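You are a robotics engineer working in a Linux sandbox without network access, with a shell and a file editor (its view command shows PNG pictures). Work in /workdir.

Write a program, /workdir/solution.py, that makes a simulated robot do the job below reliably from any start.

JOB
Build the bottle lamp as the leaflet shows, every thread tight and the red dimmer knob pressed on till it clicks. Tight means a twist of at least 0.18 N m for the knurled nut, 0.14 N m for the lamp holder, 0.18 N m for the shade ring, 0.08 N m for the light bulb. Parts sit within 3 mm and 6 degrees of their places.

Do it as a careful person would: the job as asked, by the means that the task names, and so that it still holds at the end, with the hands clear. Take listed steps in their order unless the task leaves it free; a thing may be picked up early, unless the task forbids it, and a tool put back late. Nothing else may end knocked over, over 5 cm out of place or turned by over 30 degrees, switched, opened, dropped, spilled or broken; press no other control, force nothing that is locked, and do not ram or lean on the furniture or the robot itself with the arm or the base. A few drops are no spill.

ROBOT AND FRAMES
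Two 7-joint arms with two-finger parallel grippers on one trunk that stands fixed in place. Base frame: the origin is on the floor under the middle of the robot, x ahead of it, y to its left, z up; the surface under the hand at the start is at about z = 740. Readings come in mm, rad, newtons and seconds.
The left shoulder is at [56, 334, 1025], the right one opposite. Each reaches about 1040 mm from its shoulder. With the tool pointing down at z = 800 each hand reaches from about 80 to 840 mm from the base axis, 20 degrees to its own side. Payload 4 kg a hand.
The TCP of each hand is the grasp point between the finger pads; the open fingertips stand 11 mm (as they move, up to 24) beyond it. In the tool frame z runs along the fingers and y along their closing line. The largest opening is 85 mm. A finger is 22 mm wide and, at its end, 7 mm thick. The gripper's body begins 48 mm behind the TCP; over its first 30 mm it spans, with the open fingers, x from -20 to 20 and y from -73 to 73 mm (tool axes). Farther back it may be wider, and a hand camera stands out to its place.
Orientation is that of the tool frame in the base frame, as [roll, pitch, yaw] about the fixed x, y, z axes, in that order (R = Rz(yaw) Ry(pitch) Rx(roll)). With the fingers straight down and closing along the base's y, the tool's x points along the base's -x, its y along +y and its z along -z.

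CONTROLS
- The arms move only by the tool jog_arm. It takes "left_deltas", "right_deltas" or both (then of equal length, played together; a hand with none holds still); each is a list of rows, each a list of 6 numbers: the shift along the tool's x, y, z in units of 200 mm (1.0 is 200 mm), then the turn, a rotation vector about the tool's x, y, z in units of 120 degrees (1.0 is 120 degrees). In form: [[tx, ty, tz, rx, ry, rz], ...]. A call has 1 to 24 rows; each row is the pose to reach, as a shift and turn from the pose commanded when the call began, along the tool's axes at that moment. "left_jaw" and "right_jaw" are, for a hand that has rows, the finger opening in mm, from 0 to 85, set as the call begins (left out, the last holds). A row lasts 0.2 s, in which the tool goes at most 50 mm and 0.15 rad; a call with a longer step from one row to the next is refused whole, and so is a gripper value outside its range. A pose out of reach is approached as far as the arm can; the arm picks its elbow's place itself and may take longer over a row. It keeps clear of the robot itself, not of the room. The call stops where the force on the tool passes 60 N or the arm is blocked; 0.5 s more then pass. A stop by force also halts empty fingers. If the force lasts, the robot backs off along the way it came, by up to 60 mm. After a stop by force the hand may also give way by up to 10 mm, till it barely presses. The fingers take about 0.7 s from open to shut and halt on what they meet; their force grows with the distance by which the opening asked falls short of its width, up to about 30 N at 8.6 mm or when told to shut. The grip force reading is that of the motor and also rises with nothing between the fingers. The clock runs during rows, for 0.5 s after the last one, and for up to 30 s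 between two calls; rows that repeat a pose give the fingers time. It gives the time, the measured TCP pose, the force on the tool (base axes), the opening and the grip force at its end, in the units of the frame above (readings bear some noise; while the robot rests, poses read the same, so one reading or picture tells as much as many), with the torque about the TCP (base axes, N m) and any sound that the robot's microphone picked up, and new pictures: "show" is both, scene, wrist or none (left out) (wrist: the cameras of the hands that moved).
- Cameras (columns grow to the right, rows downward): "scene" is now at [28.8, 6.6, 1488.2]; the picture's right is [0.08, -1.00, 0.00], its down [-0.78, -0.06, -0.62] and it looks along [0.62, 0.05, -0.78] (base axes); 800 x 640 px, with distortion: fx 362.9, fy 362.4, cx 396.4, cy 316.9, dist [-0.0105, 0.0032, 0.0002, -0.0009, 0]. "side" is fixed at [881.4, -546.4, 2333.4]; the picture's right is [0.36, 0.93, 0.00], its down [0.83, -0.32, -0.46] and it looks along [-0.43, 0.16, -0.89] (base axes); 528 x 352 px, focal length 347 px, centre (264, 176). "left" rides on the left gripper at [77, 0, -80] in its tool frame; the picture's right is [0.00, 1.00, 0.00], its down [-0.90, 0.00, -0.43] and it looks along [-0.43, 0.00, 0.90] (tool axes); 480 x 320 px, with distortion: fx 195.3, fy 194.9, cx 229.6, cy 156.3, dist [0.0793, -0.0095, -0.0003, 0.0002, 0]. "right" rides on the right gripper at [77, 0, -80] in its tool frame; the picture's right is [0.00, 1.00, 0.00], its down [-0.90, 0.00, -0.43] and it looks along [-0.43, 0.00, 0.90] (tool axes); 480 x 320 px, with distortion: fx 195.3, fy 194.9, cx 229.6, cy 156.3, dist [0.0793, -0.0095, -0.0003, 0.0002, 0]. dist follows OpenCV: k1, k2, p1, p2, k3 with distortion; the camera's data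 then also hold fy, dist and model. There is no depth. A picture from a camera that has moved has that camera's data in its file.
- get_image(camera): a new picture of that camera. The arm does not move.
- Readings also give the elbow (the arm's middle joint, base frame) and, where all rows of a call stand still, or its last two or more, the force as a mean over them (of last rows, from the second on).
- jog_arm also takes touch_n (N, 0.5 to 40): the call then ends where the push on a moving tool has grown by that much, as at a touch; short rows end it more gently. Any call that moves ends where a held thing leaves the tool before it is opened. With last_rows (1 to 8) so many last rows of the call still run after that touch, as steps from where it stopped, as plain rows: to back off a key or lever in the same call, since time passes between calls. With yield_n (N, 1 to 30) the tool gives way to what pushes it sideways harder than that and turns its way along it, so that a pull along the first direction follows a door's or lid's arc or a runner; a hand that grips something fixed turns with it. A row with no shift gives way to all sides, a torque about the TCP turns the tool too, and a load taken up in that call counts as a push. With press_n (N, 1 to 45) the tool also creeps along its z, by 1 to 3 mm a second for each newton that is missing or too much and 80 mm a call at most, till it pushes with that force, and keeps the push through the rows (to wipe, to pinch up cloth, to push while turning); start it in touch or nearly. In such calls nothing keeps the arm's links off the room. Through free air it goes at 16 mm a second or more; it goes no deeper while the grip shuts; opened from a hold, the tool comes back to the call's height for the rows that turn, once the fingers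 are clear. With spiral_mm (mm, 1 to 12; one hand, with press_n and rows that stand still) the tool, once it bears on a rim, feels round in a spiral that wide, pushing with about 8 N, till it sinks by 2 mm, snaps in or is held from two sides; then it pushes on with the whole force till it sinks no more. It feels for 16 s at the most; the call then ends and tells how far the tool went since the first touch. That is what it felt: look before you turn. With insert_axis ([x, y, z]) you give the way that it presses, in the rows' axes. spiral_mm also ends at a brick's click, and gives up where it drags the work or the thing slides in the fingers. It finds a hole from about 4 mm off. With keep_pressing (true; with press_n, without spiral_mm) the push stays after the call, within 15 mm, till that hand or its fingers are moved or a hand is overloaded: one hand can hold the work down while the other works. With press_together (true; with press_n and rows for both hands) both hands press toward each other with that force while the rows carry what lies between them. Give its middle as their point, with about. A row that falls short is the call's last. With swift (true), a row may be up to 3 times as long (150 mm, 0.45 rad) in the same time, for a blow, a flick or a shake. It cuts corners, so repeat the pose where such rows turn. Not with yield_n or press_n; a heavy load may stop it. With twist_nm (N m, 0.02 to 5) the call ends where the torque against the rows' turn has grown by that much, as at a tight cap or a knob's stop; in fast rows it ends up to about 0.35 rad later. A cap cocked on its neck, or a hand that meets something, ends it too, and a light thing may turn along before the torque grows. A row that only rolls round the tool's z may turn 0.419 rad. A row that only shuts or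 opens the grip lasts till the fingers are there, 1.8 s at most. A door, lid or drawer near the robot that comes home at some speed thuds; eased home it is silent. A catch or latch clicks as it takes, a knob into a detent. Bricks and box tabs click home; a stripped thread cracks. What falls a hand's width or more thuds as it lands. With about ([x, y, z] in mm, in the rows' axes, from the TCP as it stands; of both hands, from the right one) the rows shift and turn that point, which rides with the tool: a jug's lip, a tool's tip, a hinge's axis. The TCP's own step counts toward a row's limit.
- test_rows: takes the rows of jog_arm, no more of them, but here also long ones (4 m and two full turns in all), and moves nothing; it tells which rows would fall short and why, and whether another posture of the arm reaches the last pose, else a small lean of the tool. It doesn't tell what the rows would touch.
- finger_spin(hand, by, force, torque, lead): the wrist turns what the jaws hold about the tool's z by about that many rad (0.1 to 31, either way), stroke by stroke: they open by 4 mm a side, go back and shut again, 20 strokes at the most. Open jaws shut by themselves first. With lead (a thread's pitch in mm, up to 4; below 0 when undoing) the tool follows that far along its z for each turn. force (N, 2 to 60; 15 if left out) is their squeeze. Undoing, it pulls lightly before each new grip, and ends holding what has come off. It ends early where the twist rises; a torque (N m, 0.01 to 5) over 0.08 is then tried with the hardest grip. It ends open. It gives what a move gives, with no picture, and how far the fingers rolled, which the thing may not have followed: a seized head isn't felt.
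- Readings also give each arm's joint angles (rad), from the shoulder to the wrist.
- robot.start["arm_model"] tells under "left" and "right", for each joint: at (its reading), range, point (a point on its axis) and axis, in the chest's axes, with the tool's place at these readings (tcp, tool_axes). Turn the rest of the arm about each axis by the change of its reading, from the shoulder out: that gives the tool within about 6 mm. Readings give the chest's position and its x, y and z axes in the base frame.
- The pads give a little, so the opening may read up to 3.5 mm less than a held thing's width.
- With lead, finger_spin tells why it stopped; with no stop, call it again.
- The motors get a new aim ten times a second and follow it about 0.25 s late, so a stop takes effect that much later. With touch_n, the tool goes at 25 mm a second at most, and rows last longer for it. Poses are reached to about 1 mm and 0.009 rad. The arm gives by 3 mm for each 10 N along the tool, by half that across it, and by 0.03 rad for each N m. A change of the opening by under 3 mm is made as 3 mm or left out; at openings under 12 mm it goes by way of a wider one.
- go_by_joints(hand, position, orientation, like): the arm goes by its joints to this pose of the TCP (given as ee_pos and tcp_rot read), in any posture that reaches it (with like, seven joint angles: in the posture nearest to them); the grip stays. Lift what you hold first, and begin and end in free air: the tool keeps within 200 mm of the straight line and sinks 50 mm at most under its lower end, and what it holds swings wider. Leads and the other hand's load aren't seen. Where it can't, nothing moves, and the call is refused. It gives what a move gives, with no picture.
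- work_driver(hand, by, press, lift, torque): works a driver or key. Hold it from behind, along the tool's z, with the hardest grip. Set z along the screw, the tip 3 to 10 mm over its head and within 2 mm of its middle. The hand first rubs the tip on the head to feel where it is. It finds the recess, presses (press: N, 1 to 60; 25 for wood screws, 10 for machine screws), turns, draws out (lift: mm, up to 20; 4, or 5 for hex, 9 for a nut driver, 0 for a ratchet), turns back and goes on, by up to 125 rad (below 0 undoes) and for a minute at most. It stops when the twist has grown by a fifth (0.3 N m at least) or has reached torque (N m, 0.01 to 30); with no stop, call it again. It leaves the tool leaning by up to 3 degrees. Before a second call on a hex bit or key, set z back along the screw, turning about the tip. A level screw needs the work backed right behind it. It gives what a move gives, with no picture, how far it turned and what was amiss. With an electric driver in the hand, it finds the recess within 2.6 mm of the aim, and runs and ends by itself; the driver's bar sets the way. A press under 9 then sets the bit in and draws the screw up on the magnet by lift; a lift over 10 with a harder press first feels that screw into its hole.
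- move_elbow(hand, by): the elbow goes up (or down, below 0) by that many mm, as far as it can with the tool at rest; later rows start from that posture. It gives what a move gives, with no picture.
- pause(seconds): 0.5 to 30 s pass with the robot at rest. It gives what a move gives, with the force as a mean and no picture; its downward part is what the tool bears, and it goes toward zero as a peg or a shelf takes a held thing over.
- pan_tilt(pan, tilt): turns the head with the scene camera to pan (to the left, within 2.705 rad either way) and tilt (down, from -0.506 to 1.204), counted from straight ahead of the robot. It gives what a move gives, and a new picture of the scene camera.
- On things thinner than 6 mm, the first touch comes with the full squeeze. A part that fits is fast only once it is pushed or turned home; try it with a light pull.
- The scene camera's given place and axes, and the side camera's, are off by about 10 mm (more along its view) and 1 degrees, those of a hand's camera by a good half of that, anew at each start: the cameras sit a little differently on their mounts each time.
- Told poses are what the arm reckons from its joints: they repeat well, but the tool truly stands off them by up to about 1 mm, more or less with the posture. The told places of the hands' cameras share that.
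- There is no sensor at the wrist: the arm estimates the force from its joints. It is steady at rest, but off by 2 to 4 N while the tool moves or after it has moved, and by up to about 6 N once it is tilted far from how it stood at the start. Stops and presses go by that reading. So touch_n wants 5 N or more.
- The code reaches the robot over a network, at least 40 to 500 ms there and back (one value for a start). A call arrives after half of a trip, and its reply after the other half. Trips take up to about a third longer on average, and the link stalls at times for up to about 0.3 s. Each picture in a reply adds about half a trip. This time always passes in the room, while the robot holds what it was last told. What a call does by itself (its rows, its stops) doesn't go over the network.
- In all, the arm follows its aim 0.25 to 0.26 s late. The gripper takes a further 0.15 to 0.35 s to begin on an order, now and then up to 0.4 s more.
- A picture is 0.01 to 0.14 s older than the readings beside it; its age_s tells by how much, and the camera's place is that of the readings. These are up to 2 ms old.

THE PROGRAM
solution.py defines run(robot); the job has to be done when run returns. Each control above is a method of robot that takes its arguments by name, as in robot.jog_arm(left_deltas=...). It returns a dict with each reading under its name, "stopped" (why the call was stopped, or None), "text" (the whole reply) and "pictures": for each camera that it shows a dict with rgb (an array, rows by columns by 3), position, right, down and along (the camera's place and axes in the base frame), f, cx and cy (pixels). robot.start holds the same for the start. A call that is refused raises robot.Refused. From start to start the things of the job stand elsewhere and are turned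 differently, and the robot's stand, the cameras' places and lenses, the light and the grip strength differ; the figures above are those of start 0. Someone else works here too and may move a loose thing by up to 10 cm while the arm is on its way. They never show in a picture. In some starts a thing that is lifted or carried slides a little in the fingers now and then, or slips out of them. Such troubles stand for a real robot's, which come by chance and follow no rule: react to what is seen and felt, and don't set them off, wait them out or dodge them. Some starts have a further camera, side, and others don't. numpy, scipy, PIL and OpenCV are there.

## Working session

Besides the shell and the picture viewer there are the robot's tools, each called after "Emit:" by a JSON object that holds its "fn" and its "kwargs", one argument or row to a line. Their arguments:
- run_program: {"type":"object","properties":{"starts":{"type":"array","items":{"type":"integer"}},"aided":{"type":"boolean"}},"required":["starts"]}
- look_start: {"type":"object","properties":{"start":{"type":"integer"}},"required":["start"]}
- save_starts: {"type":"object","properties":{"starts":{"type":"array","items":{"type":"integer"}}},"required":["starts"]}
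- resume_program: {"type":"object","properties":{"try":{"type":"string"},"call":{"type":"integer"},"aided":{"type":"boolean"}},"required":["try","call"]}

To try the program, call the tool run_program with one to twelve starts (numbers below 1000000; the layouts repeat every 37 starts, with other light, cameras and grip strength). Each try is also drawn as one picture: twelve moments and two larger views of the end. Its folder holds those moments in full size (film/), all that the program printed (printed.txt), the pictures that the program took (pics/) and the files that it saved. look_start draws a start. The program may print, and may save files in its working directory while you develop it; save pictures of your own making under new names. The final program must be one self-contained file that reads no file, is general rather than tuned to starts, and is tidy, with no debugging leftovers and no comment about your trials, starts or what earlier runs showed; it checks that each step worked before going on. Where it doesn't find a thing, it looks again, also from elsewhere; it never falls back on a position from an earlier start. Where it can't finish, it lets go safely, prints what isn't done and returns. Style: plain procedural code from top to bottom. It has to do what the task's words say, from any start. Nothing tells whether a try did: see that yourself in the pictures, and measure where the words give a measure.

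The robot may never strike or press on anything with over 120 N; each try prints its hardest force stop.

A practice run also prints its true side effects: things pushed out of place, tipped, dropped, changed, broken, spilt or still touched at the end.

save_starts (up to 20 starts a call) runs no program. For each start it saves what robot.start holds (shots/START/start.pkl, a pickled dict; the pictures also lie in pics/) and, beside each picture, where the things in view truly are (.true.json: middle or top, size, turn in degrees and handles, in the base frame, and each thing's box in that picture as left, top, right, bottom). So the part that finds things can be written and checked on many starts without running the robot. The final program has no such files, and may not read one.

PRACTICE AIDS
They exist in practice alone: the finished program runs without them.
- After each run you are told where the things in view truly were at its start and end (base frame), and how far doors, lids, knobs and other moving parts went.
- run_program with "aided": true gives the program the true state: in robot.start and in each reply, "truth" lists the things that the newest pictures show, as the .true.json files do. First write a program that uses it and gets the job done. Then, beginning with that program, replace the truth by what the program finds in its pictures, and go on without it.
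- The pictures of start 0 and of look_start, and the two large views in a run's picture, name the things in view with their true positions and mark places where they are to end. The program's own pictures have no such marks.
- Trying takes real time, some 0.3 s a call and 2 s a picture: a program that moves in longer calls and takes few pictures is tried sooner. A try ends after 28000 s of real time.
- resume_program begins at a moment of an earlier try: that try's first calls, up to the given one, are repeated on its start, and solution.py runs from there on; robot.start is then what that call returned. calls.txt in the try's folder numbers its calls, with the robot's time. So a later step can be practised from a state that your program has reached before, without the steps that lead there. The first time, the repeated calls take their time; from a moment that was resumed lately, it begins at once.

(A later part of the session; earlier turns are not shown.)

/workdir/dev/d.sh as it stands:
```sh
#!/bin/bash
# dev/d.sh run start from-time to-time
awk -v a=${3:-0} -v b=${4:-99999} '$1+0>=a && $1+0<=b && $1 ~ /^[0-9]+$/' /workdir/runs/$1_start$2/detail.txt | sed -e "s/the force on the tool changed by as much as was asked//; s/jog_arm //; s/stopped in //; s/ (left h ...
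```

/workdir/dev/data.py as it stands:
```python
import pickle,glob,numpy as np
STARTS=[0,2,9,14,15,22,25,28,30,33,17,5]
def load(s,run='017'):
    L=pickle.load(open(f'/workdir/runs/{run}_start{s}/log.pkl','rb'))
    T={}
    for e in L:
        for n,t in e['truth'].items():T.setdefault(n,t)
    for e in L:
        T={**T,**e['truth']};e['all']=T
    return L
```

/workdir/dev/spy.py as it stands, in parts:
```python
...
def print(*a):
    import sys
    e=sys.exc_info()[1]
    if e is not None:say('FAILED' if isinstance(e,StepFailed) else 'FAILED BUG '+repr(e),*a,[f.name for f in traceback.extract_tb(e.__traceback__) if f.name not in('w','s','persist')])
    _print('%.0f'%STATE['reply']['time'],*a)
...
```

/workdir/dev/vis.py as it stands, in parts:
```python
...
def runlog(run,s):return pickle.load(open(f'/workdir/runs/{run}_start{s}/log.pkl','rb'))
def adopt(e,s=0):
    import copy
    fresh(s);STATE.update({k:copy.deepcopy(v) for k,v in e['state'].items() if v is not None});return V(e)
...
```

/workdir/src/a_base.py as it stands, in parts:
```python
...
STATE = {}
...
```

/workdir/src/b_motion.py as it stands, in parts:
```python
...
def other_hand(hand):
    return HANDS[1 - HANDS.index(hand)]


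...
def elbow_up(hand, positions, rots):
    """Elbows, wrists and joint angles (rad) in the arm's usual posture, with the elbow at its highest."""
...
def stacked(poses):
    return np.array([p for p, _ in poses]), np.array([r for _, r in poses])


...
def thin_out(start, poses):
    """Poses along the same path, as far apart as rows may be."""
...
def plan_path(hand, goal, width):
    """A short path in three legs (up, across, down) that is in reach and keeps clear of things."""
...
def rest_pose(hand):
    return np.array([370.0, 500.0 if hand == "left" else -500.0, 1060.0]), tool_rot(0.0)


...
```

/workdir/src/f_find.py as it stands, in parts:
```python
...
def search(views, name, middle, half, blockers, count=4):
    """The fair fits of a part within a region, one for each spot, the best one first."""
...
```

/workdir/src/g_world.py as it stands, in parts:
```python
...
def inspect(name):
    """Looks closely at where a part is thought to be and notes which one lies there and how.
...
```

```bash
cd /workdir && dev/d.sh 021 6 100 260 | grep -v "^ *[0-9]* look #" | head -70; echo; dev/d.sh 021 28 205 290 | head -40
```

```text
 104 inspect knob score 0.83 err [-0.1 -0.5 0. ] tilt 0(0) 
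 104 plan_grasp plan_placing right merit -5.3 phi 30 tool [110. 30. 0.] jaw 37 
 108 track True knob score 0.90 err [-0.1 -0.4 0. ] tilt 0(0) 
 113 grip True w 20.7 
 116 see_hold knob moved [-0.4 0.1 0.1] 6.5 deg err [ 0.1 -0.4 -0.4] tilt 6(0) !! | prior err [ 0. -0.1 -0.1] tilt 0(0)
 116 see_lamp err [-1.3 -1. 0.5] tilt 0(0) 
 116 find_shaft True 51.1 at -165 -166.0 
 119 touch row 5 [505.0, 66.4, 805.9] F [-1.1, -0.4, 0.3] w 20.7
 121 lower_part True underside 778.9 
 128 see_lamp err [ 0.4 -0.8 0.5] tilt 0(0) 
 128 see_on_lamp rise 0.0 knob err [ 2. -0.8 -1. ] tilt 0(0) true [779.0, 794.0] 
 133 see_lamp err [ 1.2 -0.3 0.5] tilt 0(0) 
 140 {'press_n': 24.0} [510.5, 73.9, 819.0] F [-8.4, -7.7, 22.1] w 0.0
 141 {'press_n': 35.0} [510.5, 74.0, 818.8] F [-13.1, -11.3, 33.5] w 0.0
 143 {'press_n': 45.0} [510.7, 74.1, 818.7] F [-17.1, -13.3, 43.2] w 0.0
 148 press_knob False 
 157 see_lamp err [ 0.8 -0.3 0.5] tilt 0(0) 
 157 see_on_lamp rise 0.0 knob err [ 1.3 -0.3 -1. ] tilt 0(0) true [779.0, 794.0] 
 157 FAILED knob: it has not clicked home ['fit_part']
 163 see_lamp err [0.1 0.5 0.5] tilt 0(0) 
 163 see_on_lamp rise 0.0 knob err [ 0.7 0.4 -1. ] tilt 0(0) true [779.0, 794.0] 
 167 see_lamp err [1.9 0.2 0.5] tilt 0(0) 
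 170 touch row 5 [510.0, 73.8, 820.3] F [-1.9, -2.3, 1.4] w 0.0
 172 {'press_n': 24.0} [511.1, 74.2, 819.0] F [-11.0, -6.3, 22.5] w 0.0
 174 {'press_n': 35.0} [511.1, 74.3, 818.8] F [-15.1, -9.0, 33.5] w 0.0
 175 {'press_n': 45.0} [511.4, 74.7, 818.6] F [-18.9, -11.8, 42.8] w 0.0
 181 press_knob False 
 190 see_lamp err [-0.1 -0.7 0.5] tilt 0(0) 
 190 see_on_lamp rise 0.0 knob err [ 1.5 -0.7 -1. ] tilt 0(0) true [779.0, 794.0] 
 190 FAILED knob: it has not clicked home ['fit_part']
 195 see_lamp err [-0.1 -0.9 0.5] tilt 0(0) 
 195 see_on_lamp rise 0.0 knob err [ 1.4 -0.9 -1. ] tilt 0(0) true [779.0, 794.0] 
 202 see_lamp err [ 1.1 -0.5 0.5] tilt 0(0) 
 204 touch row 5 [511.2, 73.5, 820.2] F [-2.6, -1.8, 1.8] w 0.0
 206 {'press_n': 24.0} [512.1, 73.8, 818.8] F [-10.2, -6.9, 22.7] w 0.0
 208 {'press_n': 35.0} [512.1, 73.9, 818.6] F [-14.4, -10.6, 33.9] w 0.0
 209 {'press_n': 45.0} [512.2, 74.2, 818.5] F [-18.0, -13.1, 42.0] w 0.0
 215 press_knob False 
 223 see_lamp err [ 2.1 -0.9 0.5] tilt 0(0) !! 
 223 see_on_lamp rise 0.0 knob err [ 2.7 -0.9 -1. ] tilt 0(0) !! true [779.0, 794.0] 
 223 FAILED knob: it has not clicked home ['fit_part']
 236 see_lamp err [0.4 1.3 0.5] tilt 0(0) 
 236 see_on_lamp rise 0.0 knob err [ 1. 1.2 -1. ] tilt 0(0) true [779.0, 794.0] 
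 242 see_lamp err [0.8 0.8 0.5] tilt 0(0) 
 246 touch row 5 [510.1, 75.1, 820.5] F [-1.7, 1.6, 1.1] w 0.0
 248 {'press_n': 24.0} ['heard: snap'] [510.9, 75.7, 818.7] F [-5.1, 3.7, 23.0] w 0.0
 252 press_knob True 

 217 look #19 l [581. -79. 828.] [20. 60. -0.] 
 217 see_lamp err [-1.2 -0.5 0.5] tilt 0(0) 
 217 see_on_lamp rise 0.0 knob err [-2.8 -1.8 -1. ] tilt 0(0) !! true [779.0, 794.0] 
 229 look #20 l [649. -51. 843.] [-105. 30. 0.] 
 229 see_lamp err [-0.9 -0.1 0.5] tilt 0(0) 
 234 {'press_n': 24.0} [649.0, -51.9, 818.9] F [-8.1, 10.6, 21.7] w 0.0
 235 {'press_n': 35.0} [649.4, -52.8, 818.4] F [-9.9, 14.7, 33.1] w 0.0
 237 {'press_n': 45.0} [650.2, -54.3, 818.6] F [-12.6, 18.4, 42.0] w 0.0
 242 press_knob False 
 248 follow NOTE short left [ -4.3 -3. -12.2] [0.567, 1.025, 0.45, 0.703, -0.578, 1.464, -1.517] 
 257 look #21 l [657. -5. 911.] [ 80. -10. 0.] 
 257 see_lamp err [0.7 2.3 0.5] tilt 0(0) !! 
 257 see_on_lamp rise 0.0 knob err [ 0.1 2. -1. ] tilt 0(0) true [779.0, 794.0] 
 257 FAILED knob: it has not clicked home ['fit_part']
 264 look #22 r [672. -94. 914.] [-60. -10. -0.] 
 264 see_lamp err [ 1. -2.2 0.5] tilt 0(0) !! 
 264 see_on_lamp rise 0.0 knob err [ 0.4 -2.5 -1. ] tilt 0(0) !! true [779.0, 794.0] 
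 267 look #23 r [650. -56. 844.] [-60. -22. 0.] 
 267 see_lamp err [ 1.1 -1.7 0.5] tilt 0(0) 
 270 touch row 5 [651.0, -55.4, 820.5] F [-1.9, -2.3, 0.1] w 0.0
 272 {'press_n': 24.0} [651.4, -55.1, 819.5] F [-6.4, -8.2, 21.4] w 0.0
 274 {'press_n': 35.0} ['heard: snap'] [651.5, -55.1, 818.5] F [-10.3, -12.1, 34.1] w 0.0
 278 press_knob True 
 285 look #24 r [550. 29. 833.] [-40. 80. -0.] 
 285 see_lamp err [-0.7 -0.3 0.5] tilt 0(0) 
 285 see_on_lamp rise 0.0 knob err [-2.3 -0.6 0. ] tilt 0(0) !! true [777.0, 793.0] 
 285 STEP cup
 290 look #25 r [521. 56. 858.] [-100. -10. 0.] 
 290 inspect cup score 0.73 err [-0. -0.3 0.4] tilt 0(0) 
 290 plan_grasp plan_placing right merit -14.4 phi 50 tool [-20. 50. -0.] jaw 75 
```

```bash
cd /workdir && dev/d.sh 021 14 610 830 | grep -v "see_lamp" | head -50; echo; dev/d.sh 021 30 600 760 | grep -v "see_lamp"| head -30; echo; dev/d.sh 021 26 325 365
```

```text
 651 finger_spin {} the grip shut on nothing ['fingers rolled: 9.425'] [557.7, 7.2, 995.2] F [-1.1, 0.9, 0.8] w 9.5
 703 screw_down False 
 707 look #54 l [ 543. 3. 1044.] [-160. -10. 0.] 
 707 see_on_lamp rise 5.1 nut err [-2.5 -2.1 1.1] tilt 0(0) !! true [961.0, 972.0] (7.4s)
 707 FAILED nut: it is not screwed home yet ['fit_part']
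 718 look #55 l [ 547. 20. 1045.] [-60. 10. -0.] 
 718 see_on_lamp rise 6.3 nut err [ 0.7 -1.8 2.3] tilt 0(0) true [961.0, 972.0] 
 721 look #56 l [ 557. 6. 1019.] [-30. 0. -0.] 
 725 finger_spin {} the grip shut on nothing ['fingers rolled: 6.283'] [556.2, 8.2, 993.3] F [-0.1, 1.9, 1.9] w 9.5
 764 screw_down False 
 767 look #57 l [ 565. 21. 1044.] [ 60. -10. 0.] 
 767 see_on_lamp rise 1.2 nut err [-0.3 0.4 -1.8] tilt 0(0) true [959.0, 970.0] 
 767 FAILED nut: it is not screwed home yet ['fit_part']
 775 look #58 l [ 541. 4. 1044.] [-160. -10. 0.] 
 775 see_on_lamp rise 3.4 nut err [-1.8 -2. 0.4] tilt 0(0) !! true [959.0, 970.0] 
 780 look #59 l [ 554. 7. 1016.] [-30. 0. 0.] 
 784 finger_spin {} TWIST ['fingers rolled: 9.634'] [556.1, 8.3, 986.1] F [-0.3, 0.5, 0.4] w 38.8

 635 finger_spin {} the grip shut on nothing ['fingers rolled: 6.981'] [356.4, 31.6, 992.7] F [-1.0, 1.7, -0.7] w 9.6
 682 screw_down False 
 685 look #51 l [ 342. 28. 1045.] [-160. -10. -0.] 
 685 see_on_lamp rise 0.4 nut err [ 0.2 -0.7 -1.6] tilt 0(0) true [958.0, 969.0] 
 685 FAILED nut: it is not screwed home yet ['fit_part']
 692 look #52 l [ 365. 46. 1044.] [ 60. -10. -0.] 
 692 see_on_lamp rise 0.8 nut err [-0.8 0.6 -1.2] tilt 0(0) true [958.0, 969.0] 
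 696 look #53 l [ 356. 33. 1013.] [-45. 0. -0.] 
 700 finger_spin {} TWIST ['fingers rolled: 5.864'] [356.1, 32.5, 983.2] F [0.8, 0.5, -0.8] w 38.4
 732 screw_down True 
 734 look #54 l [ 342. 27. 1044.] [-160. -10. -0.] 
 734 see_on_lamp rise -0.9 nut err [-0.3 -0.6 0. ] tilt 0(0) true [957.0, 968.0] 
 734 STEP holder
 738 look #55 l [513. 47. 871.] [-140. -10. 0.] 
 738 inspect holder score 0.67 err [-1.6 -1. 0.4] tilt 103(104) 
 738 plan_grasp plan_placing left merit -15.9 phi -60 tool [37. 43. 0.] jaw 44 
 746 look #56 l [516. 52. 827.] [37. 43. -0.] 
 746 track True holder score 0.70 err [-1. -0. 0.4] tilt 103(104) 
 752 grip True w 26.7 
 759 look #57 l [ 392. 43. 1038.] [ 64. -60. -0.] 
 759 see_hold holder moved [-0.7 -0.2 2.2] 1.1 deg err [-1.3 -0.3 -0.2] tilt 1(1) | prior err [-0.2 1.6 0.4] tilt 0(1)

 330 lower_part True underside 871.8 
 336 look #27 l [574. 179. 898.] [-100. 80. -0.] 
 336 see_lamp err [ 0.1 -0.5 0.5] tilt 0(0) 
 336 see_on_lamp rise 1.8 collar err [-0.9 0.5 -0.8] tilt 0(3) true [873.0, 889.0] 
 336 STEP cap
 342 {} row 18 the arm was blocked (forearm on something outside) [701.3, 429.0, 824.1] F [0.7, 1.8, 1.4] w 85.1
 347 FAILED cap: the left hand was stopped on its way ['fit_part', 'put_on', 'fetch', 'locate', 'inspect', 'look_at', 'travel', 'follow']
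 351 look #28 l [710. 521. 840.] [100. -10. 0.] 
 351 inspect cap score 0.81 err [0.1 0.1 0.5] tilt 0(0) 
 351 plan_grasp plan_placing left merit -8.7 phi 30 tool [50. 30. 0.] jaw 50 
 358 look #29 l [710. 499. 806.] [50. 30. -0.] 
 358 track True cap score 0.84 err [0.1 0.3 0.5] tilt 0(0) 
 365 grip True w 33.6 
```

```bash
cd /workdir && cat src/h_plan.py; for r in 017 018 019 020 021; do for d in runs/${r}_start*; do grep -h -B6 "press_n': 24" $d/detail.txt | grep "look #\|press_n': 24" | tail -2 | sed "s/  */ /g; s/jog_arm//; s/{'press_n': 24.0}//;s/look #[0-9]*//" | awk '{$1="";printf "%s",$0}' | sed 's/\[[ 0-9.-]*\] \[/[/' | cut -c1-130; echo " ${d##*/}"; done; done | grep F | awk 'NR%2==0'
```

```text
# ---------------------------------------------------------------- planning

def room(gaps, enough):
    """Merit of gaps: 0 where they are wide enough, and falling steeply once they are closed."""
    return np.minimum(gaps, enough) - enough + 8 * np.minimum(gaps, 0)


def holds(name):
    """Ways to hold a part: the tool's angle to its axis, its middle in the tool frame, and how sure the grip is (0 to 5)."""
    low, high, _ = GRIPS[name]
    width = grip_width(name)
    angles, across, depth = combinations(np.arange(-70, 181, 10), (-6, -3, 0, 3, 6), (2, 3.5, 5, 6.5, 8, 10, 13, 16))
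    rots = tool_rot(0, angles)
    spots = np.stack([across, 0 * across, fingertip(width) - depth], 1)
    contact = spots[:, None] + rots[:, None, 2] * np.linspace(-0.5, 0.5, 9)[:, None] * (high - low)
    sure = np.clip(3 - corner_gap(np.abs(contact[..., 0]) - 8, contact[..., 2] - fingertip(width) + 3), 0, 5).mean(1)
    centres = spots - rots[:, 2] * ((low + high) / 2 - half_height(name))
    hand = placed(hand_spheres(width + 4), -(rots @ centres[..., None])[..., 0], rots)
    gaps = post_gaps(*hand, posts_of(name, upright(0 * UP), 0.3))
    keep = (sure > 1.2) & (gaps[:, :24].min(1) > 1.0) & (gaps[:, 24:].min(1) > 3)
    return angles[keep], centres[keep], sure[keep] - 0.03 * np.abs(across[keep])


def grasps(name):
    """Poses of the tool that hold a loose part with the fingers clear of the floor, with their angles and merits."""
    place = STATE["parts"][name]
    angles, centres, sure = holds(name)
    spheres, rows = hand_spheres(grip_width(name))[:24], []
    for sign in (1, -1) if name in SYMMETRIC else (1,):
        frame = np.array([place["spoke"], np.cross(sign * place["axis"], place["spoke"]), sign * place["axis"]]).T
        for turn in np.arange(45, 360, 90) if name == "carrier" else heading(frame[2]) + np.arange(0, 360, 10):
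            rots = frame @ tool_rot(turn, angles)
            positions = place["centre"] - (rots @ centres[..., None])[..., 0]
            usable = (rots[:, 2, 2] < -0.35) & (np.abs(rots[:, 2, 1]) < 0.4) & (floor_gaps(*placed(spheres, positions, rots)).min(1) > 1.2)
            merits = 4 * (sure - 5) - 0.1 * np.abs(angles - GRIPS[name][2]) - 25 * np.abs(rots[:, 2, 1])
            for angle in np.unique(angles[usable]):
                alike = np.flatnonzero(usable & (angles == angle))
                rows += [(positions[k], rots[k], angle, sign, merits[k]) for k in alike[np.argsort(-merits[alike])[:4]]]
    return [np.array(column) for column in zip(*rows)]


def plan_grasp(name, onward):
    """The best way to pick a part up, or None; onward(hand, name, hold) gives the merit of what is to follow."""
    place, width, posts = STATE["parts"][name], grip_width(name), obstacles([name])
    found = grasps(name)
    if not found:
        return None
    positions, rots, angles, signs, merits = found
    top = place["centre"][2] + reach_along(name, place["axis"], UP)
    lifts = unit(UP - rots[:, :, 1] * rots[:, 2, 1:2]) * np.maximum(top + 36 - positions[:, 2:], 30)
    shut = hand_gaps(positions, rots, width, posts)[1]
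    by_jaw = []
    for spare, price in ((16, 0), (8, 3)):
        _, fingers, rest = np.array([hand_gaps(positions + s * lifts, rots, width + spare, posts) for s in (0, 0.5, 1)]).transpose(1, 0, 2)
        by_jaw.append(np.where(np.minimum(fingers[2], rest[2]) > 3, -price, -np.inf)
                      + 2 * room(np.minimum(fingers.min(0), shut), 4) + room(rest.min(0), 14))
    merits = merits + np.max(by_jaw, axis=0) + jitter(len(merits))
    merits = np.array([merits + reach_merit(hand, [positions, positions + lifts, positions + lifts + 25 * UP], rots) - 10
                       + room(forearm_gaps(hand, positions, rots, posts), 14) for hand in HANDS])
    best, best_merit, tried = None, -120.0, []
    for side, k in zip(*np.unravel_index(np.argsort(-merits, axis=None), merits.shape)):
        if merits[side, k] <= best_merit:
            break
        hold = carried(dict(place, axis=signs[k] * place["axis"]), rots[k].T, -rots[k].T @ positions[k])
        kind = (side, angles[k], round(heading(frame_along(hold["axis"]).T @ hold["spoke"]) % 90 / 10) * (name in SPOKED))
        alike = [centre for other, centre in tried if other == kind]
        if len(alike) < 3 and all(np.linalg.norm(centre - hold["centre"]) > 0.5 for centre in alike):
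            tried.append((kind, hold["centre"]))
            merit = merits[side, k] + onward(HANDS[side], name, hold)[0]
            if merit > best_merit:
                best_merit = merit
                best = {"hand": HANDS[side], "hold": hold, "position": positions[k], "rot": rots[k], "lift": lifts[k],
                        "jaw": width + (16 if by_jaw[0][k] >= by_jaw[1][k] else 8), "merit": merit}
    return best


def plan_placing(hand, name, hold):
    """Merit of putting a part on the lamp as it is held, and the pose of the tool just above the lamp."""
    seat, base = seat_of(name), frame_along(hold["axis"]).T
    turns = np.arange(0, 360, 15)
    rots = turned_by(heading(seat["spoke"]) - heading(base @ hold["spoke"]) + turns) @ base
    down = seat["centre"] + run_of(name) * UP - rots @ hold["centre"]
    rise = STEPS[name][1] + HOVER - STEPS[name][0] - run_of(name)
    stations = [down + height * UP for height in np.linspace(0, rise, 3 + int(rise / 25))] + [down - 45 * rots[:, :, 2]]
    merits = reach_merit(hand, stations + [down + (rise + 20) * UP], rots) - 10 - 20 * (name in SPOKED) * (turns % 90 > 0)
    if np.isfinite(merits).any():
        positions, repeated, posts = np.vstack(stations), np.tile(rots, (len(stations), 1, 1)), obstacles([name])
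        _, fingers, rest = hand_gaps(positions, repeated, grip_width(name) + 8, posts)
        rest = np.minimum(rest, forearm_gaps(hand, positions, repeated, posts))
        fingers, rest = (gaps.reshape(len(stations), -1).min(0) for gaps in (fingers, rest))
        merits = merits + 2 * room(fingers, 1) + np.where(rest > 2, room(rest, 12) + 0.03 * (rest - 40), -np.inf) + jitter(len(rots)) / 2
    best = merits.argmax()
    return merits[best], down[best] + rise * UP, rots[best]


def plan_peek(hand, position, rot):
    """The offset from above the lamp at which the camera sees the lamp past the held part."""
    hold = STATE["held"][hand]
    name, last = hold["name"], lamp_parts()[-1]
    top = np.r_[seat_of(name)["centre"][:2], STEPS[name][1]]
    probes = top + circle(9.0, 8)
    if last not in ("foot", "knob"):
        probes = np.vstack([probes, STATE["parts"][last]["centre"] + circle(radius_of(last) + 3, 8)])
    offsets = np.vstack([circle(radius, 12) + lift * UP for radius in (30, 45, 60, 80, 105, 130) for lift in (3, 30)])
    rots, posts = np.tile(rot, (len(offsets), 1, 1)), obstacles()
    view = make_view(STATE["pictures"][hand], hand, (position, rot), opening(hand))
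    seen = in_sight(view, probes - offsets[:, None], posts_of(name, carried(hold, rot, position))).mean(1)
    gaps = np.min([clearance(hand, position + share * offsets, rots, opening(hand), posts) for share in (0.35, 0.7, 1)], axis=0)
    merits = 80 * seen - 0.15 * np.linalg.norm(offsets, axis=1) + 2 * room(gaps, 10) + jitter(len(offsets))
    return offsets[(merits + np.maximum(reach_merit(hand, [position + offsets, position + 0 * offsets], rots), -500)).argmax()]


def plan_spin(position):
    """Merit, hand and orientation for gripping straight from above at a point."""
    rots = tool_rot(np.arange(-180, 180, 15))
    stations = [np.tile(position + height * UP, (len(rots), 1)) for height in (-10, 30)]
    choices = []
    for hand in HANDS:
        merits = reach_merit(hand, stations, rots) - 0.5 * np.abs(elbow_up(hand, stations[0], rots)[2][:, 6]) - STATE["parked"][hand]
        choices.append((merits.max(), hand, rots[merits.argmax()]))
    return max(choices, key=lambda choice: choice[0])


def plan_push(point):
    """Merit, hand and pose for pressing straight down on a point with the lowest edge of the shut fingertips."""
    azimuths, tilts = combinations(np.arange(-180, 180, 15), (-30, -22, -15, 15, 22, 30, 40))
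    rots, posts = tool_rot(azimuths, tilts), obstacles(["knob"])
    edges = np.stack([-10 * np.sign(tilts), 0 * tilts, np.full(len(tilts), fingertip(0))], 1)
    positions = point - (rots @ edges[..., None])[..., 0]
    choices = []
    for hand in HANDS:
        gaps = np.min([clearance(hand, positions + rise * UP, rots, width, posts) for rise, width in ((0, 0), (25, 30))], axis=0)
        merits = (reach_merit(hand, [positions, positions + 25 * UP], rots) + np.where(gaps > 5, room(gaps, 14), -np.inf)
                  - 0.2 * np.abs(tilts) - 2 * STATE["parked"][hand] + jitter(len(rots)))
        choices.append((merits.max(), hand, positions[merits.argmax()], rots[merits.argmax()]))
    return max(choices, key=lambda choice: choice[0])


def ease_at(spot):
    """How easily a lamp on this spot can be screwed together from above: up to 10, or -inf."""
    return plan_spin(np.r_[spot[:2], STEPS["shade"][1]])[0]


def way_to_slide():
    """A short, free way along the board that takes the lamp to a handy spot."""
    foot, posts = STATE["parts"]["foot"]["centre"], np.array(obstacles(lamp_parts()))
    ways = np.pad(disc(160, 16), ((0, 0), (0, 1)))
    gaps = np.min([(apart((foot + share * ways)[:, None], posts) - posts[:, 2]).min(1) for share in (0.33, 0.67, 1)], axis=0)
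    ease = np.array([min(ease_at(foot + way), 6.0) for way in ways])
    overhang = np.maximum(np.abs(seen_from("board", foot + ways).T) + 60 - BOARD_HALF, 0).sum(1)
    return ways[(3 * ease + room(gaps - radius_of("foot"), 10) - overhang - 0.05 * np.linalg.norm(ways, axis=1)).argmax()]


def plan_sliding(way, width):
    """Merit, hand and pose for holding the lamp low down from the side all along a way."""
    azimuths, tilts, heights = combinations(np.arange(-180, 180, 15), (-80, -65, 50, 65, 80), (820, 835, 850))
    rots, loose = tool_rot(azimuths, tilts), obstacles(lamp_parts())
    positions = np.r_[STATE["parts"]["foot"]["centre"][:2], 0] + heights[:, None] * UP - 4 * rots[:, :, 2]
    before = [positions - back * rots[:, :, 2] for back in (0, 30, 60)]
    after = [station + share * way for station in before for share in (0.5, 1)]
    choices = []
    for hand in HANDS:
        gaps = np.min([clearance(hand, station, rots, width, posts) for stations, posts in ((before, obstacles()), (after, loose))
                       for station in stations], axis=0)
        merits = (reach_merit(hand, before + after, rots) + np.where(gaps > 3, 2 * room(gaps, 10), -np.inf)
                  - 0.1 * (heights - 820) + jitter(len(rots)))
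        choices.append((merits.max(), hand, positions[merits.argmax()], rots[merits.argmax()]))
    return max(choices, key=lambda choice: choice[0])


def free_spots(name):
    """The best free spots on the board for a part, and their merits."""
    extent = 83.0 if name == "carrier" else radius_of(name) if name in ("foot", "shade") else size_of(name)
    xs, ys = combinations(*[np.arange(extent + 2 - half, half - extent - 2, 12.0) for half in BOARD_HALF])
    spots, posts = np.array([on_board(x, y) for x, y in zip(xs, ys)]), np.array(obstacles([name]))
    gaps = (apart(spots[:, None], posts) - posts[:, 2]).min(1) - extent
    shoulders = np.array([apart(spots, STATE["arms"][hand]["shoulder"]) for hand in HANDS])
    merits = np.where(gaps > 6, 0.4 * room(gaps, 45), -np.inf) - 0.05 * np.maximum(shoulders.max(0) - 600, 0) + jitter(len(spots))
    if name == "foot":
        merits -= 0.5 * np.maximum(shoulders.min(0) - 575, 0)
    best = np.argsort(-merits)[:8]
    return spots[best], merits[best] - merits.max()


def plan_setting(hand, name, hold):
    """Merit of setting a part down on a free spot as it is held, upright if that can be, and the pose of the tool there."""
    angle = np.degrees(np.arctan2(hold["axis"][0], -hold["axis"][2]))
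    spots, spot_merits = free_spots(name)
    rests = [(tilt, wrap(angle + sign * tilt)) for tilt in LOOKS[name][1] for sign in (1, -1) if (name, tilt) != ("bulb", 0)]
    best, posts = (-np.inf, None, None), obstacles([name])
    for tilt, tool_tilt in set(rests):
        if abs(tool_tilt) < 75:
            which, azimuths = combinations(range(len(spots)), np.arange(-180, 180, 20))
            rots = tool_rot(azimuths, tool_tilt)
            centres = spots[which.astype(int)] + UP * (settled(name, spots[0], rots[0] @ hold["axis"])[0][2] - BOARD_Z)
            positions = centres - rots @ hold["centre"]
            floor, fingers, rest = hand_gaps(positions, rots, grip_width(name) + 12, posts)
            merits = (spot_merits[which.astype(int)] + reach_merit(hand, [positions, positions + 50 * UP], rots) - 10 - tilt / 6
                      + np.minimum(floor, 0) + room(np.min([fingers, rest, forearm_gaps(hand, positions, rots, posts)], axis=0), 14))
            best = max(best, (merits.max(), positions[merits.argmax()], rots[merits.argmax()]), key=lambda choice: choice[0])
    return best


def plan_passing(giver, name, hold):
    """Merit of passing a part, held by its lower end, to the other hand, and the poses of both hands as they meet."""
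    if hold["axis"][2] < 0.99:
        return -np.inf, None, None
    taker, posts, side = other_hand(giver), obstacles([name]), 1.0 if giver == "left" else -1.0
    x, y, z, swing, roll, quarter = combinations((380, 460), (-130, 0, 130), (1000, 1130), (-25, 0, 25), range(-180, 180, 45), (-90, 90))
    centres, azimuths = np.stack([x, y, z], 1), swing - 90 * side
    giving = tool_rot(azimuths, 90) @ turned_by(roll)
    taking = giving @ np.diag([1.0, -1.0, -1.0]) @ turned_by(quarter)
    low, high, _ = GRIPS[name]
    reach = fingertip(grip_width(name)) + max(low, min((low + high) / 2 - 10, high - 20)) - half_height(name)
    poses = [(giver, centres - giving @ hold["centre"], giving), (taker, centres - reach * taking[:, :, 2], taking)]
    merits = jitter(len(centres))
    for hand, positions, rots in poses:
        stations = [positions - back * rots[:, :, 2] for back in (0, 110)]
        gaps = np.min([hand_gaps(station, rots, 85, posts) for station in stations], axis=(0, 1))
        gaps = np.min([gaps, forearm_gaps(hand, positions, rots, posts), post_gaps(centres, np.full(len(centres), 85.0), posts)], axis=0)
        merits = merits + reach_merit(hand, stations, rots) - 10 + room(gaps, 25)
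    best = merits.argmax()
    return merits[best], *[(positions[best], rots[best]) for _, positions, rots in poses]
 r [180. -22. 0.] [] [392.6, -27.0, 819.6] F [-3.2, -5.0, 22.8] w 0.0
 r [150. -22. -0.] ['heard: snap'] [410.7, -51.3, 818.6] F [-6.4, -1.8, 22.8] w 0.0
 r [-45. -15. 0.] [] [649.0, -49.3, 819.0] F [-6.6, -5.6, 21.6] w 0.0
 l [ 0. -22. -0.] [] [594.9, 153.4, 819.0] F [-0.1, 0.4, 23.6] w 0.0
 l [-105. -22. -0.] ['heard: snap'] [506.3, 74.8, 818.8] F [-8.2, 2.3, 22.8] w 0.0
 r [180. -22. -0.] [] [514.8, -17.2, 820.3] F [-7.0, -3.0, 23.1] w 0.0
 r [-60. -22. 0.] ['heard: snap'] [612.1, 3.7, 818.8] F [-2.3, -7.9, 20.9] w 0.0
 r [150. -22. 0.] ['heard: snap'] [409.8, -51.0, 818.8] F [-6.2, -2.5, 22.3] w 0.0
 r [180. -22. -0.] [] [432.1, 17.1, 819.8] F [-5.4, -5.4, 22.8] w 0.0
 l [-135. -22. 0.] ['heard: snap'] [563.1, 37.2, 818.5] F [-7.3, 3.5, 21.7] w 0.0
 l [-135. -22. -0.] ['heard: snap'] [367.1, -16.1, 817.9] F [-4.8, 1.0, 22.5] w 0.0
 l [-105. -22. 0.] ['heard: snap'] [510.9, 75.7, 818.7] F [-5.1, 3.7, 23.0] w 0.0grep: runs/017_start0/detail.txt: No such file or directory
grep: runs/017_start14/detail.txt: No such file or directory
grep: runs/017_start15/detail.txt: No such file or directory
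grep: runs/017_start17/detail.txt: No such file or directory
grep: runs/017_start2/detail.txt: No such file or directory
grep: runs/017_start22/detail.txt: No such file or directory
grep: runs/017_start25/detail.txt: No such file or directory
grep: runs/017_start28/detail.txt: No such file or directory
grep: runs/017_start30/detail.txt: No such file or directory
grep: runs/017_start33/detail.txt: No such file or directory
grep: runs/017_start5/detail.txt: No such file or directory
grep: runs/017_start9/detail.txt: No such file or directory
```

```bash
cd /workdir && ls runs/021_start14 runs/021_start14/film | head -30; grep -n "finger_spin" runs/021_start14/calls.txt | head -8 | cut -c1-400; dev/d.sh 021 14 560 660; awk '$0 ~ /^ *[0-9]+/' runs/021_start26/calls.txt | sed -n '150,152p' | cut -c1-300
```

```text
runs/021_start14:
calls.txt
detail.txt
film
film.png
log.pkl
pics
printed.txt
solution.py

runs/021_start14/film:
00_0s.png
01_41s.png
02_100s.png
03_149s.png
04_195s.png
05_279s.png
06_347s.png
07_489s.png
08_651s.png
09_1003s.png
10_1200s.png
11_1413s.png
250:250 651.1 s finger_spin
251:251 701.4 s finger_spin
262:262 762.8 s finger_spin
274:274 838.0 s finger_spin
304:304 950.8 s finger_spin
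305:305 981.8 s finger_spin
352:352 1139.4 s finger_spin
353:353 1181.2 s finger_spin
 565 touch row 6 [556.4, 8.3, 989.9] F [-0.2, -1.3, 1.4] w 25.5
 567 lower_part True underside 964.0 
 575 look #52 l [573. 92. 979.] [-100. 80. -0.] 
 575 see_lamp err [-0.2 -3.9 0.5] tilt 0(0) !! (5.9s)
 575 see_on_lamp rise 8.9 nut err [-0.2 -3.9 -0.1] tilt 0(0) !! true [966.0, 977.0] (6.1s)
 586 look #53 l [ 558. 5. 1021.] [-30. -0. 0.] 
 586 see_lamp err [1.6 0.4 0.5] tilt 0(0) 
 591 finger_spin {} ['fingers rolled: 12.497'] [557.2, 7.9, 992.0] F [1.4, -0.9, 0.7] w 38.8
 651 finger_spin {} the grip shut on nothing ['fingers rolled: 9.425'] [557.7, 7.2, 995.2] F [-1.1, 0.9, 0.8] w 9.5
150 370.5 s get_image
151 372.0 s jog_arm
152 373.0 s jog_arm
```

```bash
cd /workdir && cat > tmp/spin.py <<'E'
import glob,re,sys
for d in sorted(glob.glob('/workdir/runs/%s*'%sys.argv[1])):
    step=None;z0=None;out={}
    for l in open(d+'/detail.txt'):
        m=re.search(r'STEP (.*)',l)
        if m:step=m.group(1)
        m=re.search(r'look #\d+ (\w) \[([^\]]*)\] \[([^\]]*)\]',l)
        if m:p=list(map(float,m.group(2).split()));first=True;h=m.group(1);az=m.group(3).split()[0]
        m=re.search(r"finger_spin \{\} (.*?) ?\['.*rolled: ([-\d.]+)'.*\] \[([^\]]*)\] F \[([^\]]*)\] w ([\d.]+)",l)
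        if m:
            q=list(map(float,m.group(3).split(',')))
            if first:out.setdefault(step,[]).append('|%s%s x%.0f z%.0f:'%(h,az,p[0],p[2]-30));z=p[2]-30;first=False
            out[step].append('%.1frad %+.1f%s'%(float(m.group(2)),q[2]-z,'T' if 'twist' in m.group(1) else '!' if m.group(1).strip() else ''));z=q[2]
    print(d.split('_start')[1],' '.join(out.get(sys.argv[2],[])))
E
python3 tmp/spin.py 021 nut; echo; python3 tmp/spin.py 021 ring; echo; python3 tmp/spin.py 021 holder; echo;  python3 tmp/spin.py 021 bulb
```

```text
12 |l-30. x605 z991: 12.5rad -3.6 12.5rad -2.1 12.5rad -2.6 0.5rad +0.5T
14 |l-30. x558 z991: 12.5rad +1.0 9.4rad +3.2! |l-30. x557 z989: 6.3rad +4.3! |l-30. x554 z986: 9.6rad +0.1T
15 |l-15. x599 z991: 12.5rad -2.5 12.5rad -3.0 12.5rad -3.3 0.5rad +0.0T
17 
19 |l-30. x539 z992: 12.5rad -3.8 12.5rad -2.6 12.5rad -2.9 0.4rad -0.1T
20 |r45. x468 z990: 12.5rad -1.3 12.5rad -3.3 12.5rad -3.5 0.7rad -0.3T
25 |l-15. x610 z991: 12.5rad -2.7 12.5rad -1.3 12.5rad -3.3 0.0rad +0.0T
26 |l-30. x559 z991: 12.5rad -3.8 12.5rad -2.5 12.5rad -3.0 0.2rad +0.1T
28 |r30. x601 z991: 12.5rad -3.1 12.5rad -2.5 12.5rad -2.6 0.5rad -0.8T
30 |l-45. x356 z991: 12.5rad -0.3 12.5rad -1.4 7.0rad +3.4! |l-45. x356 z983: 5.9rad +0.2T
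33 |l-30. x557 z991: 12.5rad -1.4 12.5rad -2.2 12.5rad -2.9 0.5rad +0.2T
6 |l-30. x560 z991: 12.5rad -3.5 12.5rad -2.2 12.5rad -2.7 0.2rad +0.1T

12 |l-30. x607 z1031: 12.5rad -2.2 6.3rad -2.5T
14 |r30. x556 z1032: 12.5rad -2.3 6.3rad -0.7T
15 |l-15. x599 z1031: 12.5rad -3.2 6.3rad -1.8T
17 
19 |l-30. x538 z1033: 12.5rad -5.3 6.5rad -1.6T
20 |l-30. x468 z1031: 12.5rad -4.3 6.1rad -1.8T
25 |l-14. x614 z1027: 12.5rad -2.3 6.5rad -0.7T
26 |l-30. x559 z1030: 12.5rad -2.0 6.3rad -2.1T
28 |r30. x598 z1030: 12.5rad -4.1 6.5rad -1.9T
30 |l-45. x356 z1031: 12.5rad -2.9 6.3rad -0.5T
33 |l-30. x558 z1030: 12.5rad -3.1 6.3rad -0.3T
6 |l-30. x560 z1031: 12.5rad -3.5 6.5rad -2.1T

12 |l-30. x607 z1028: 12.5rad -4.3 6.1rad -0.6T
14 |l-30. x556 z1024: 12.5rad +0.0 5.6rad +0.4T
15 |l-15. x600 z1024: 12.5rad -1.9 5.6rad -2.6T
17 
19 |l-30. x540 z1025: 12.5rad -2.6 5.6rad -1.5T
20 |l-30. x468 z1025: 12.5rad -2.3 6.1rad -1.5T
25 |l-15. x610 z1026: 12.5rad -3.6 5.6rad -2.0T
26 |l-30. x559 z1025: 12.5rad -2.1 5.6rad -1.5T
28 |r30. x597 z1024: 12.5rad -2.8 5.6rad -1.4T
30 |l-45. x356 z1025: 12.5rad -2.7 5.9rad -1.1T
33 |l-30. x557 z1026: 12.5rad -3.6 5.6rad -1.3T
6 |l-30. x558 z1026: 12.5rad -3.7 5.6rad -1.7T

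12 |l-30. x607 z1067: 12.5rad -3.2 6.2rad -1.2T
14 |l-30. x558 z1068: 12.5rad -1.7 5.6rad -1.3T
15 |l-15. x598 z1068: 12.5rad -5.6 5.6rad -2.0T
17 
19 |l-30. x539 z1069: 12.5rad -5.3 6.1rad -1.9T
20 |l-30. x466 z1068: 12.5rad -5.2 6.1rad -2.0T
25 |l-15. x612 z1067: 12.5rad -3.1 5.6rad -2.1T
26 |l-30. x558 z1068: 12.5rad -3.9 6.1rad -2.3T
28 |r30. x598 z1069: 12.5rad -4.1 6.1rad -2.2T
30 |r45. x356 z1068: 12.5rad -5.2 6.1rad -0.8T
33 |l-30. x559 z1068: 12.5rad -4.1 6.1rad -1.5T
6 |l-30. x559 z1068: 12.5rad -4.0 6.1rad -1.7T
```

```bash
cd /workdir && export OMP_NUM_THREADS=1 OPENBLAS_NUM_THREADS=1 && cat > tmp/path.py <<'E'
exec(open('/workdir/dev/vis.py').read())
def tool_angles(rot):
    a,r,p=Rotation.from_matrix(rot@np.diag([1.,-1,-1])).as_euler('ZXY',degrees=True);return np.array([a,-p,r]).round()
run,s=sys.argv[1].split(':');s=int(s);L=runlog(run,s);k=int(sys.argv[2])
adopt(L[k+1],s);h=L[k]['cam'];STATE['aim'][h]=L[k]['pose']
path=plan_path(h,L[k+1]['pose'],85);rows=thin_out(path[0],path)
el,wr,j=elbow_up(h,*stacked(rows))
for i,(r,e,w,q) in enumerate(zip(rows,el,wr,j)):print(i+1,r[0].round(),tool_angles(r[1]),'elbow',e.round(),'wrist',w.round(),q.round(2))
print(STATE['board'],STATE['leaflet'],STATE['parts']['foot']['centre'])
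E
python3 tmp/path.py 021:26 27; grep -n " 33[0-9]\.\| 34[0-9]\.\| 35[01]\." runs/021_start26/calls.txt; ls runs/021_start26/film; dev/d.sh 021 26 330 352
```

```text
1 [574. 179. 943.] [-100.   80.   -0.] elbow [ 419.  424. 1224.] wrist [627. 479. 995.] [-0.26  1.08  0.    1.31 -1.13  1.73  2.46]
2 [576. 186. 943.] [-100.   78.   -7.] elbow [ 417.  426. 1226.] wrist [ 634.  484. 1007.] [-0.26  1.07  0.    1.27 -1.1   1.74  2.31]
3 [579. 195. 939.] [-98.  75. -14.] elbow [ 417.  427. 1226.] wrist [ 641.  488. 1015.] [-0.27  1.07  0.    1.23 -1.06  1.74  2.16]
4 [582. 204. 934.] [-96.  72. -21.] elbow [ 416.  429. 1226.] wrist [ 648.  493. 1023.] [-0.27  1.07  0.    1.2  -1.02  1.74  2.  ]
5 [585. 213. 930.] [-93.  68. -28.] elbow [ 416.  430. 1225.] wrist [ 655.  497. 1032.] [-0.27  1.07  0.    1.16 -0.99  1.73  1.85]
6 [589. 223. 926.] [-89.  63. -34.] elbow [ 416.  432. 1225.] wrist [ 661.  501. 1040.] [-0.28  1.08  0.    1.12 -0.95  1.73  1.7 ]
7 [594. 233. 922.] [-83.  57. -40.] elbow [ 416.  433. 1224.] wrist [ 667.  506. 1049.] [-0.28  1.08  0.    1.08 -0.91  1.73  1.55]
8 [598. 244. 918.] [-75.  50. -45.] elbow [ 416.  435. 1224.] wrist [ 672.  510. 1058.] [-0.29  1.08  0.    1.05 -0.87  1.73  1.4 ]
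9 [603. 255. 915.] [-65.  41. -49.] elbow [ 415.  436. 1224.] wrist [ 677.  514. 1068.] [-0.29  1.08  0.    1.01 -0.84  1.73  1.26]
10 [608. 267. 912.] [-54.  31. -52.] elbow [ 415.  438. 1223.] wrist [ 682.  518. 1077.] [-0.29  1.08  0.    0.97 -0.8   1.73  1.11]
11 [613. 279. 909.] [-41.  20. -53.] elbow [ 415.  439. 1223.] wrist [ 686.  522. 1086.] [-0.3   1.08  0.    0.94 -0.76  1.73  0.96]
12 [619. 291. 907.] [-29.   9. -52.] elbow [ 415.  441. 1222.] wrist [ 690.  526. 1096.] [-0.3   1.08  0.    0.9  -0.73  1.73  0.82]
13 [625. 304. 906.] [-17.  -0. -50.] elbow [ 415.  442. 1222.] wrist [ 693.  530. 1105.] [-0.31  1.08  0.    0.87 -0.69  1.73  0.68]
14 [630. 317. 904.] [ -6.  -8. -47.] elbow [ 414.  444. 1222.] wrist [ 696.  534. 1115.] [-0.31  1.08  0.    0.83 -0.66  1.73  0.54]
15 [636. 330. 904.] [  4. -14. -43.] elbow [ 414.  445. 1221.] wrist [ 699.  537. 1125.] [-0.31  1.09  0.    0.8  -0.62  1.73  0.4 ]
16 [642. 343. 904.] [ 12. -19. -38.] elbow [ 414.  446. 1221.] wrist [ 701.  541. 1134.] [-0.32  1.09  0.    0.76 -0.59  1.73  0.26]
17 [648. 357. 904.] [ 20. -22. -33.] elbow [ 414.  448. 1220.] wrist [ 703.  544. 1144.] [-0.32  1.09  0.    0.73 -0.55  1.73  0.12]
18 [654. 370. 905.] [ 26. -24. -29.] elbow [ 413.  449. 1220.] wrist [ 705.  547. 1154.] [-0.32  1.09  0.    0.69 -0.52  1.73 -0.02]
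19 [660. 384. 906.] [ 33. -25. -24.] elbow [ 413.  451. 1220.] wrist [ 706.  550. 1164.] [-0.33  1.09  0.    0.66 -0.48  1.73 -0.15]
20 [666. 398. 909.] [ 40. -25. -19.] elbow [ 413.  452. 1219.] wrist [ 707.  553. 1173.] [-0.33  1.09  0.    0.63 -0.45  1.73 -0.29]
21 [672. 413. 911.] [ 46. -24. -15.] elbow [ 412.  453. 1219.] wrist [ 707.  556. 1183.] [-0.34  1.09  0.    0.59 -0.42  1.73 -0.42]
22 [678. 427. 914.] [ 53. -23. -11.] elbow [ 412.  455. 1219.] wrist [ 708.  559. 1193.] [-0.34  1.09  0.    0.56 -0.38  1.73 -0.55]
23 [683. 441. 918.] [ 59. -22.  -8.] elbow [ 412.  456. 1218.] wrist [ 708.  561. 1202.] [-0.34  1.09  0.    0.53 -0.35  1.73 -0.69]
24 [689. 455. 923.] [ 66. -20.  -5.] elbow [ 412.  457. 1218.] wrist [ 707.  564. 1212.] [-0.35  1.09  0.    0.5  -0.32  1.73 -0.82]
25 [694. 470. 928.] [ 73. -18.  -3.] elbow [ 411.  459. 1218.] wrist [ 707.  566. 1222.] [-0.35  1.1   0.    0.46 -0.29  1.73 -0.95]
26 [699. 484. 933.] [ 81. -16.  -1.] elbow [ 411.  460. 1217.] wrist [ 706.  569. 1231.] [-0.35  1.1   0.    0.43 -0.25  1.73 -1.08]
27 [704. 498. 939.] [ 88. -13.  -0.] elbow [ 411.  461. 1217.] wrist [ 705.  571. 1240.] [-0.36  1.1   0.    0.4  -0.22  1.73 -1.2 ]
28 [708. 513. 946.] [ 96. -11.   0.] elbow [ 410.  462. 1217.] wrist [ 703.  573. 1250.] [-0.36  1.1   0.    0.37 -0.19  1.73 -1.33]
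29 [710. 521. 931.] [100. -10.   0.] elbow [ 409.  462. 1220.] wrist [ 702.  574. 1236.] [-0.36  1.09  0.    0.43 -0.17  1.66 -1.39]
30 [710. 521. 886.] [100. -10.   0.] elbow [ 409.  463. 1218.] wrist [ 702.  574. 1191.] [-0.36  1.09  0.    0.57 -0.17  1.52 -1.37]
31 [710. 521. 840.] [100. -10.   0.] elbow [ 414.  465. 1208.] wrist [ 702.  574. 1145.] [-0.36  1.12  0.    0.65 -0.17  1.41 -1.35]
{'centre': array([622.71, 121.7 ]), 'axes': array([[ 1.,  0.],
       [-0.,  1.]])} {'centre': array([925.73, 253.66]), 'axes': array([[ 1.  ,  0.08],
       [-0.08,  1.  ]])} [558.07  91.49 863.5 ]
133:133 331.7 s jog_arm
134:134 333.0 s jog_arm
135:135 335.7 s jog_arm
136:136 335.9 s get_image
137:137 342.0 s jog_arm
138:138 346.6 s jog_arm
139:139 350.6 s jog_arm
140:140 350.9 s get_image
00_0s.png
01_43s.png
02_101s.png
03_149s.png
04_208s.png
05_264s.png
06_370s.png
07_462s.png
08_721s.png
09_1008s.png
10_1140s.png
11_1353s.png
 330 lower_part True underside 871.8 
 336 look #27 l [574. 179. 898.] [-100. 80. -0.] 
 336 see_lamp err [ 0.1 -0.5 0.5] tilt 0(0) 
 336 see_on_lamp rise 1.8 collar err [-0.9 0.5 -0.8] tilt 0(3) true [873.0, 889.0] 
 336 STEP cap
 342 {} row 18 the arm was blocked (forearm on something outside) [701.3, 429.0, 824.1] F [0.7, 1.8, 1.4] w 85.1
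 347 FAILED cap: the left hand was stopped on its way ['fit_part', 'put_on', 'fetch', 'locate', 'inspect', 'look_at', 'travel', 'follow']
 351 look #28 l [710. 521. 840.] [100. -10. 0.] 
 351 inspect cap score 0.81 err [0.1 0.1 0.5] tilt 0(0) 
 351 plan_grasp plan_placing left merit -8.7 phi 30 tool [50. 30. 0.] jaw 50 
```

```bash
cd /workdir && export OMP_NUM_THREADS=1 OPENBLAS_NUM_THREADS=1 && cat > tmp/path2.py <<'E'
exec(open('/workdir/dev/vis.py').read())
def tool_angles(rot):
    a,r,p=Rotation.from_matrix(rot@np.diag([1.,-1,-1])).as_euler('ZXY',degrees=True);return np.array([a,-p,r]).round()
run,s=sys.argv[1].split(':');s=int(s);L=runlog(run,s);k=int(sys.argv[2])
adopt(L[k+1],s);h=L[k]['cam'];STATE['aim'][h]=L[k]['pose'];STATE['parked'][other_hand(h)]=True
pose=lambda hand:L[k]['pose'] if hand==h else rest_pose(hand)
def travel(h,p,r,j):
    path=plan_path(h,(p,r),85);rows=thin_out(path[0],path)
    el,wr,j=elbow_up(h,*stacked(rows))
    for i,(r,e,w,q) in enumerate(zip(rows,el,wr,j)):
        if i%2 or i>36:print(i+1,r[0].round(),tool_angles(r[1]),'elbow',e.round(),'wrist',w.round(),q.round(2))
    sys.exit()
inspect(sys.argv[3])
E
python3 tmp/path2.py 021:26 27 cap; python3 - <<'E'
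import cv2,numpy as np
a=cv2.imread('/workdir/runs/021_start26/film/06_370s.png');print(a.shape)
import glob
b=[f for f in glob.glob('/workdir/shots/26/pics/*.png')];print(b)
ims=[a]+[cv2.imread(f) for f in b if 'side' in f or 'scene' in f]
cv2.imwrite('/workdir/tmp/o.png',np.hstack([cv2.resize(i,(int(i.shape[1]*480/i.shape[0]),480)) for i in ims]))
E
```

```text
2 [562. 176. 938.] [-101.   78.   -7.] elbow [ 417.  419. 1229.] wrist [ 628.  472. 1001.] [-0.24  1.07  0.    1.31 -1.09  1.73  2.35]
4 [535. 173. 917.] [-102.   72.  -21.] elbow [ 418.  408. 1232.] wrist [ 630.  454. 1005.] [-0.21  1.06  0.    1.33 -0.98  1.71  2.11]
6 [509. 175. 897.] [-99.  64. -35.] elbow [ 418.  397. 1236.] wrist [ 630.  437. 1008.] [-0.18  1.04  0.    1.34 -0.87  1.68  1.88]
8 [484. 181. 879.] [-91.  51. -47.] elbow [ 417.  386. 1240.] wrist [ 631.  419. 1012.] [-0.15  1.03  0.    1.35 -0.76  1.66  1.64]
10 [462. 192. 862.] [-73.  29. -56.] elbow [ 416.  375. 1244.] wrist [ 631.  402. 1015.] [-0.12  1.02  0.    1.36 -0.65  1.64  1.39]
12 [442. 207. 847.] [-48.   1. -56.] elbow [ 415.  364. 1248.] wrist [ 630.  384. 1019.] [-0.09  1.01  0.    1.37 -0.54  1.62  1.15]
14 [426. 226. 835.] [-27. -22. -49.] elbow [ 414.  352. 1252.] wrist [ 628.  366. 1023.] [-0.06  1.    0.    1.39 -0.42  1.59  0.9 ]
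16 [413. 248. 825.] [-15. -35. -37.] elbow [ 412.  341. 1256.] wrist [ 626.  347. 1026.] [-0.03  0.99  0.    1.4  -0.3   1.57  0.64]
18 [406. 272. 818.] [ -9. -42. -23.] elbow [ 409.  330. 1260.] wrist [ 623.  329. 1030.] [ 0.    0.98  0.    1.41 -0.19  1.55  0.39]
20 [403. 298. 813.] [ -4. -44.  -8.] elbow [ 406.  318. 1264.] wrist [ 620.  311. 1034.] [ 0.03  0.97  0.    1.43 -0.07  1.52  0.13]
22 [406. 324. 812.] [ -0. -43.   8.] elbow [ 403.  307. 1268.] wrist [ 616.  293. 1037.] [ 0.07  0.95  0.    1.44  0.05  1.5  -0.14]
24 [414. 349. 814.] [  5. -38.  22.] elbow [ 399.  296. 1272.] wrist [ 611.  274. 1041.] [ 0.1   0.94  0.    1.45  0.18  1.48 -0.41]
26 [428. 372. 819.] [ 14. -28.  34.] elbow [ 394.  285. 1276.] wrist [ 605.  256. 1045.] [ 0.13  0.93  0.    1.47  0.3   1.45 -0.67]
28 [447. 393. 828.] [ 28. -12.  43.] elbow [ 390.  274. 1280.] wrist [ 599.  238. 1049.] [ 0.17  0.92  0.    1.48  0.43  1.43 -0.95]
30 [471. 409. 839.] [46. 10. 46.] elbow [ 384.  263. 1284.] wrist [ 592.  221. 1052.] [ 0.2   0.91  0.    1.49  0.55  1.4  -1.22]
32 [499. 420. 853.] [63. 30. 41.] elbow [ 379.  253. 1289.] wrist [ 584.  203. 1056.] [ 0.24  0.89  0.    1.51  0.68  1.38 -1.5 ]
34 [529. 426. 870.] [74. 44. 31.] elbow [ 373.  243. 1293.] wrist [ 576.  186. 1060.] [ 0.27  0.88  0.    1.52  0.81  1.35 -1.78]
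36 [562. 424. 888.] [79. 54. 17.] elbow [ 366.  233. 1297.] wrist [ 567.  169. 1063.] [ 0.31  0.87  0.    1.54  0.94  1.33 -2.06]
38 [596. 416. 909.] [80. 59.  3.] elbow [ 359.  223. 1301.] wrist [ 558.  153. 1067.] [ 0.34  0.86  0.    1.55  1.07  1.3  -2.34]
39 [627. 418. 898.] [80. 60.  0.] elbow [ 376.  223. 1281.] wrist [ 581.  154. 1053.] [ 0.33  0.92  0.    1.47  1.1   1.29 -2.36]
40 [666. 424. 874.] [80. 60.  0.] elbow [ 402.  226. 1247.] wrist [ 619.  160. 1029.] [ 0.3   1.02  0.    1.32  1.1   1.3  -2.3 ]
41 [701. 429. 849.] [80. 60.  0.] elbow [ 425.  229. 1208.] wrist [ 655.  165. 1003.] [ 0.27  1.12  0.    1.16  1.1   1.31 -2.24]
42 [701. 429. 803.] [80. 60.  0.] elbow [ 438.  225. 1177.] wrist [655. 165. 958.] [ 0.27  1.2   0.    1.14  1.12  1.28 -2.3 ]
(400, 640, 3)
['/workdir/shots/26/pics/000_scene.png', '/workdir/shots/26/pics/000_left.png', '/workdir/shots/26/pics/000_right.png', '/workdir/shots/26/pics/000_side.png']
```

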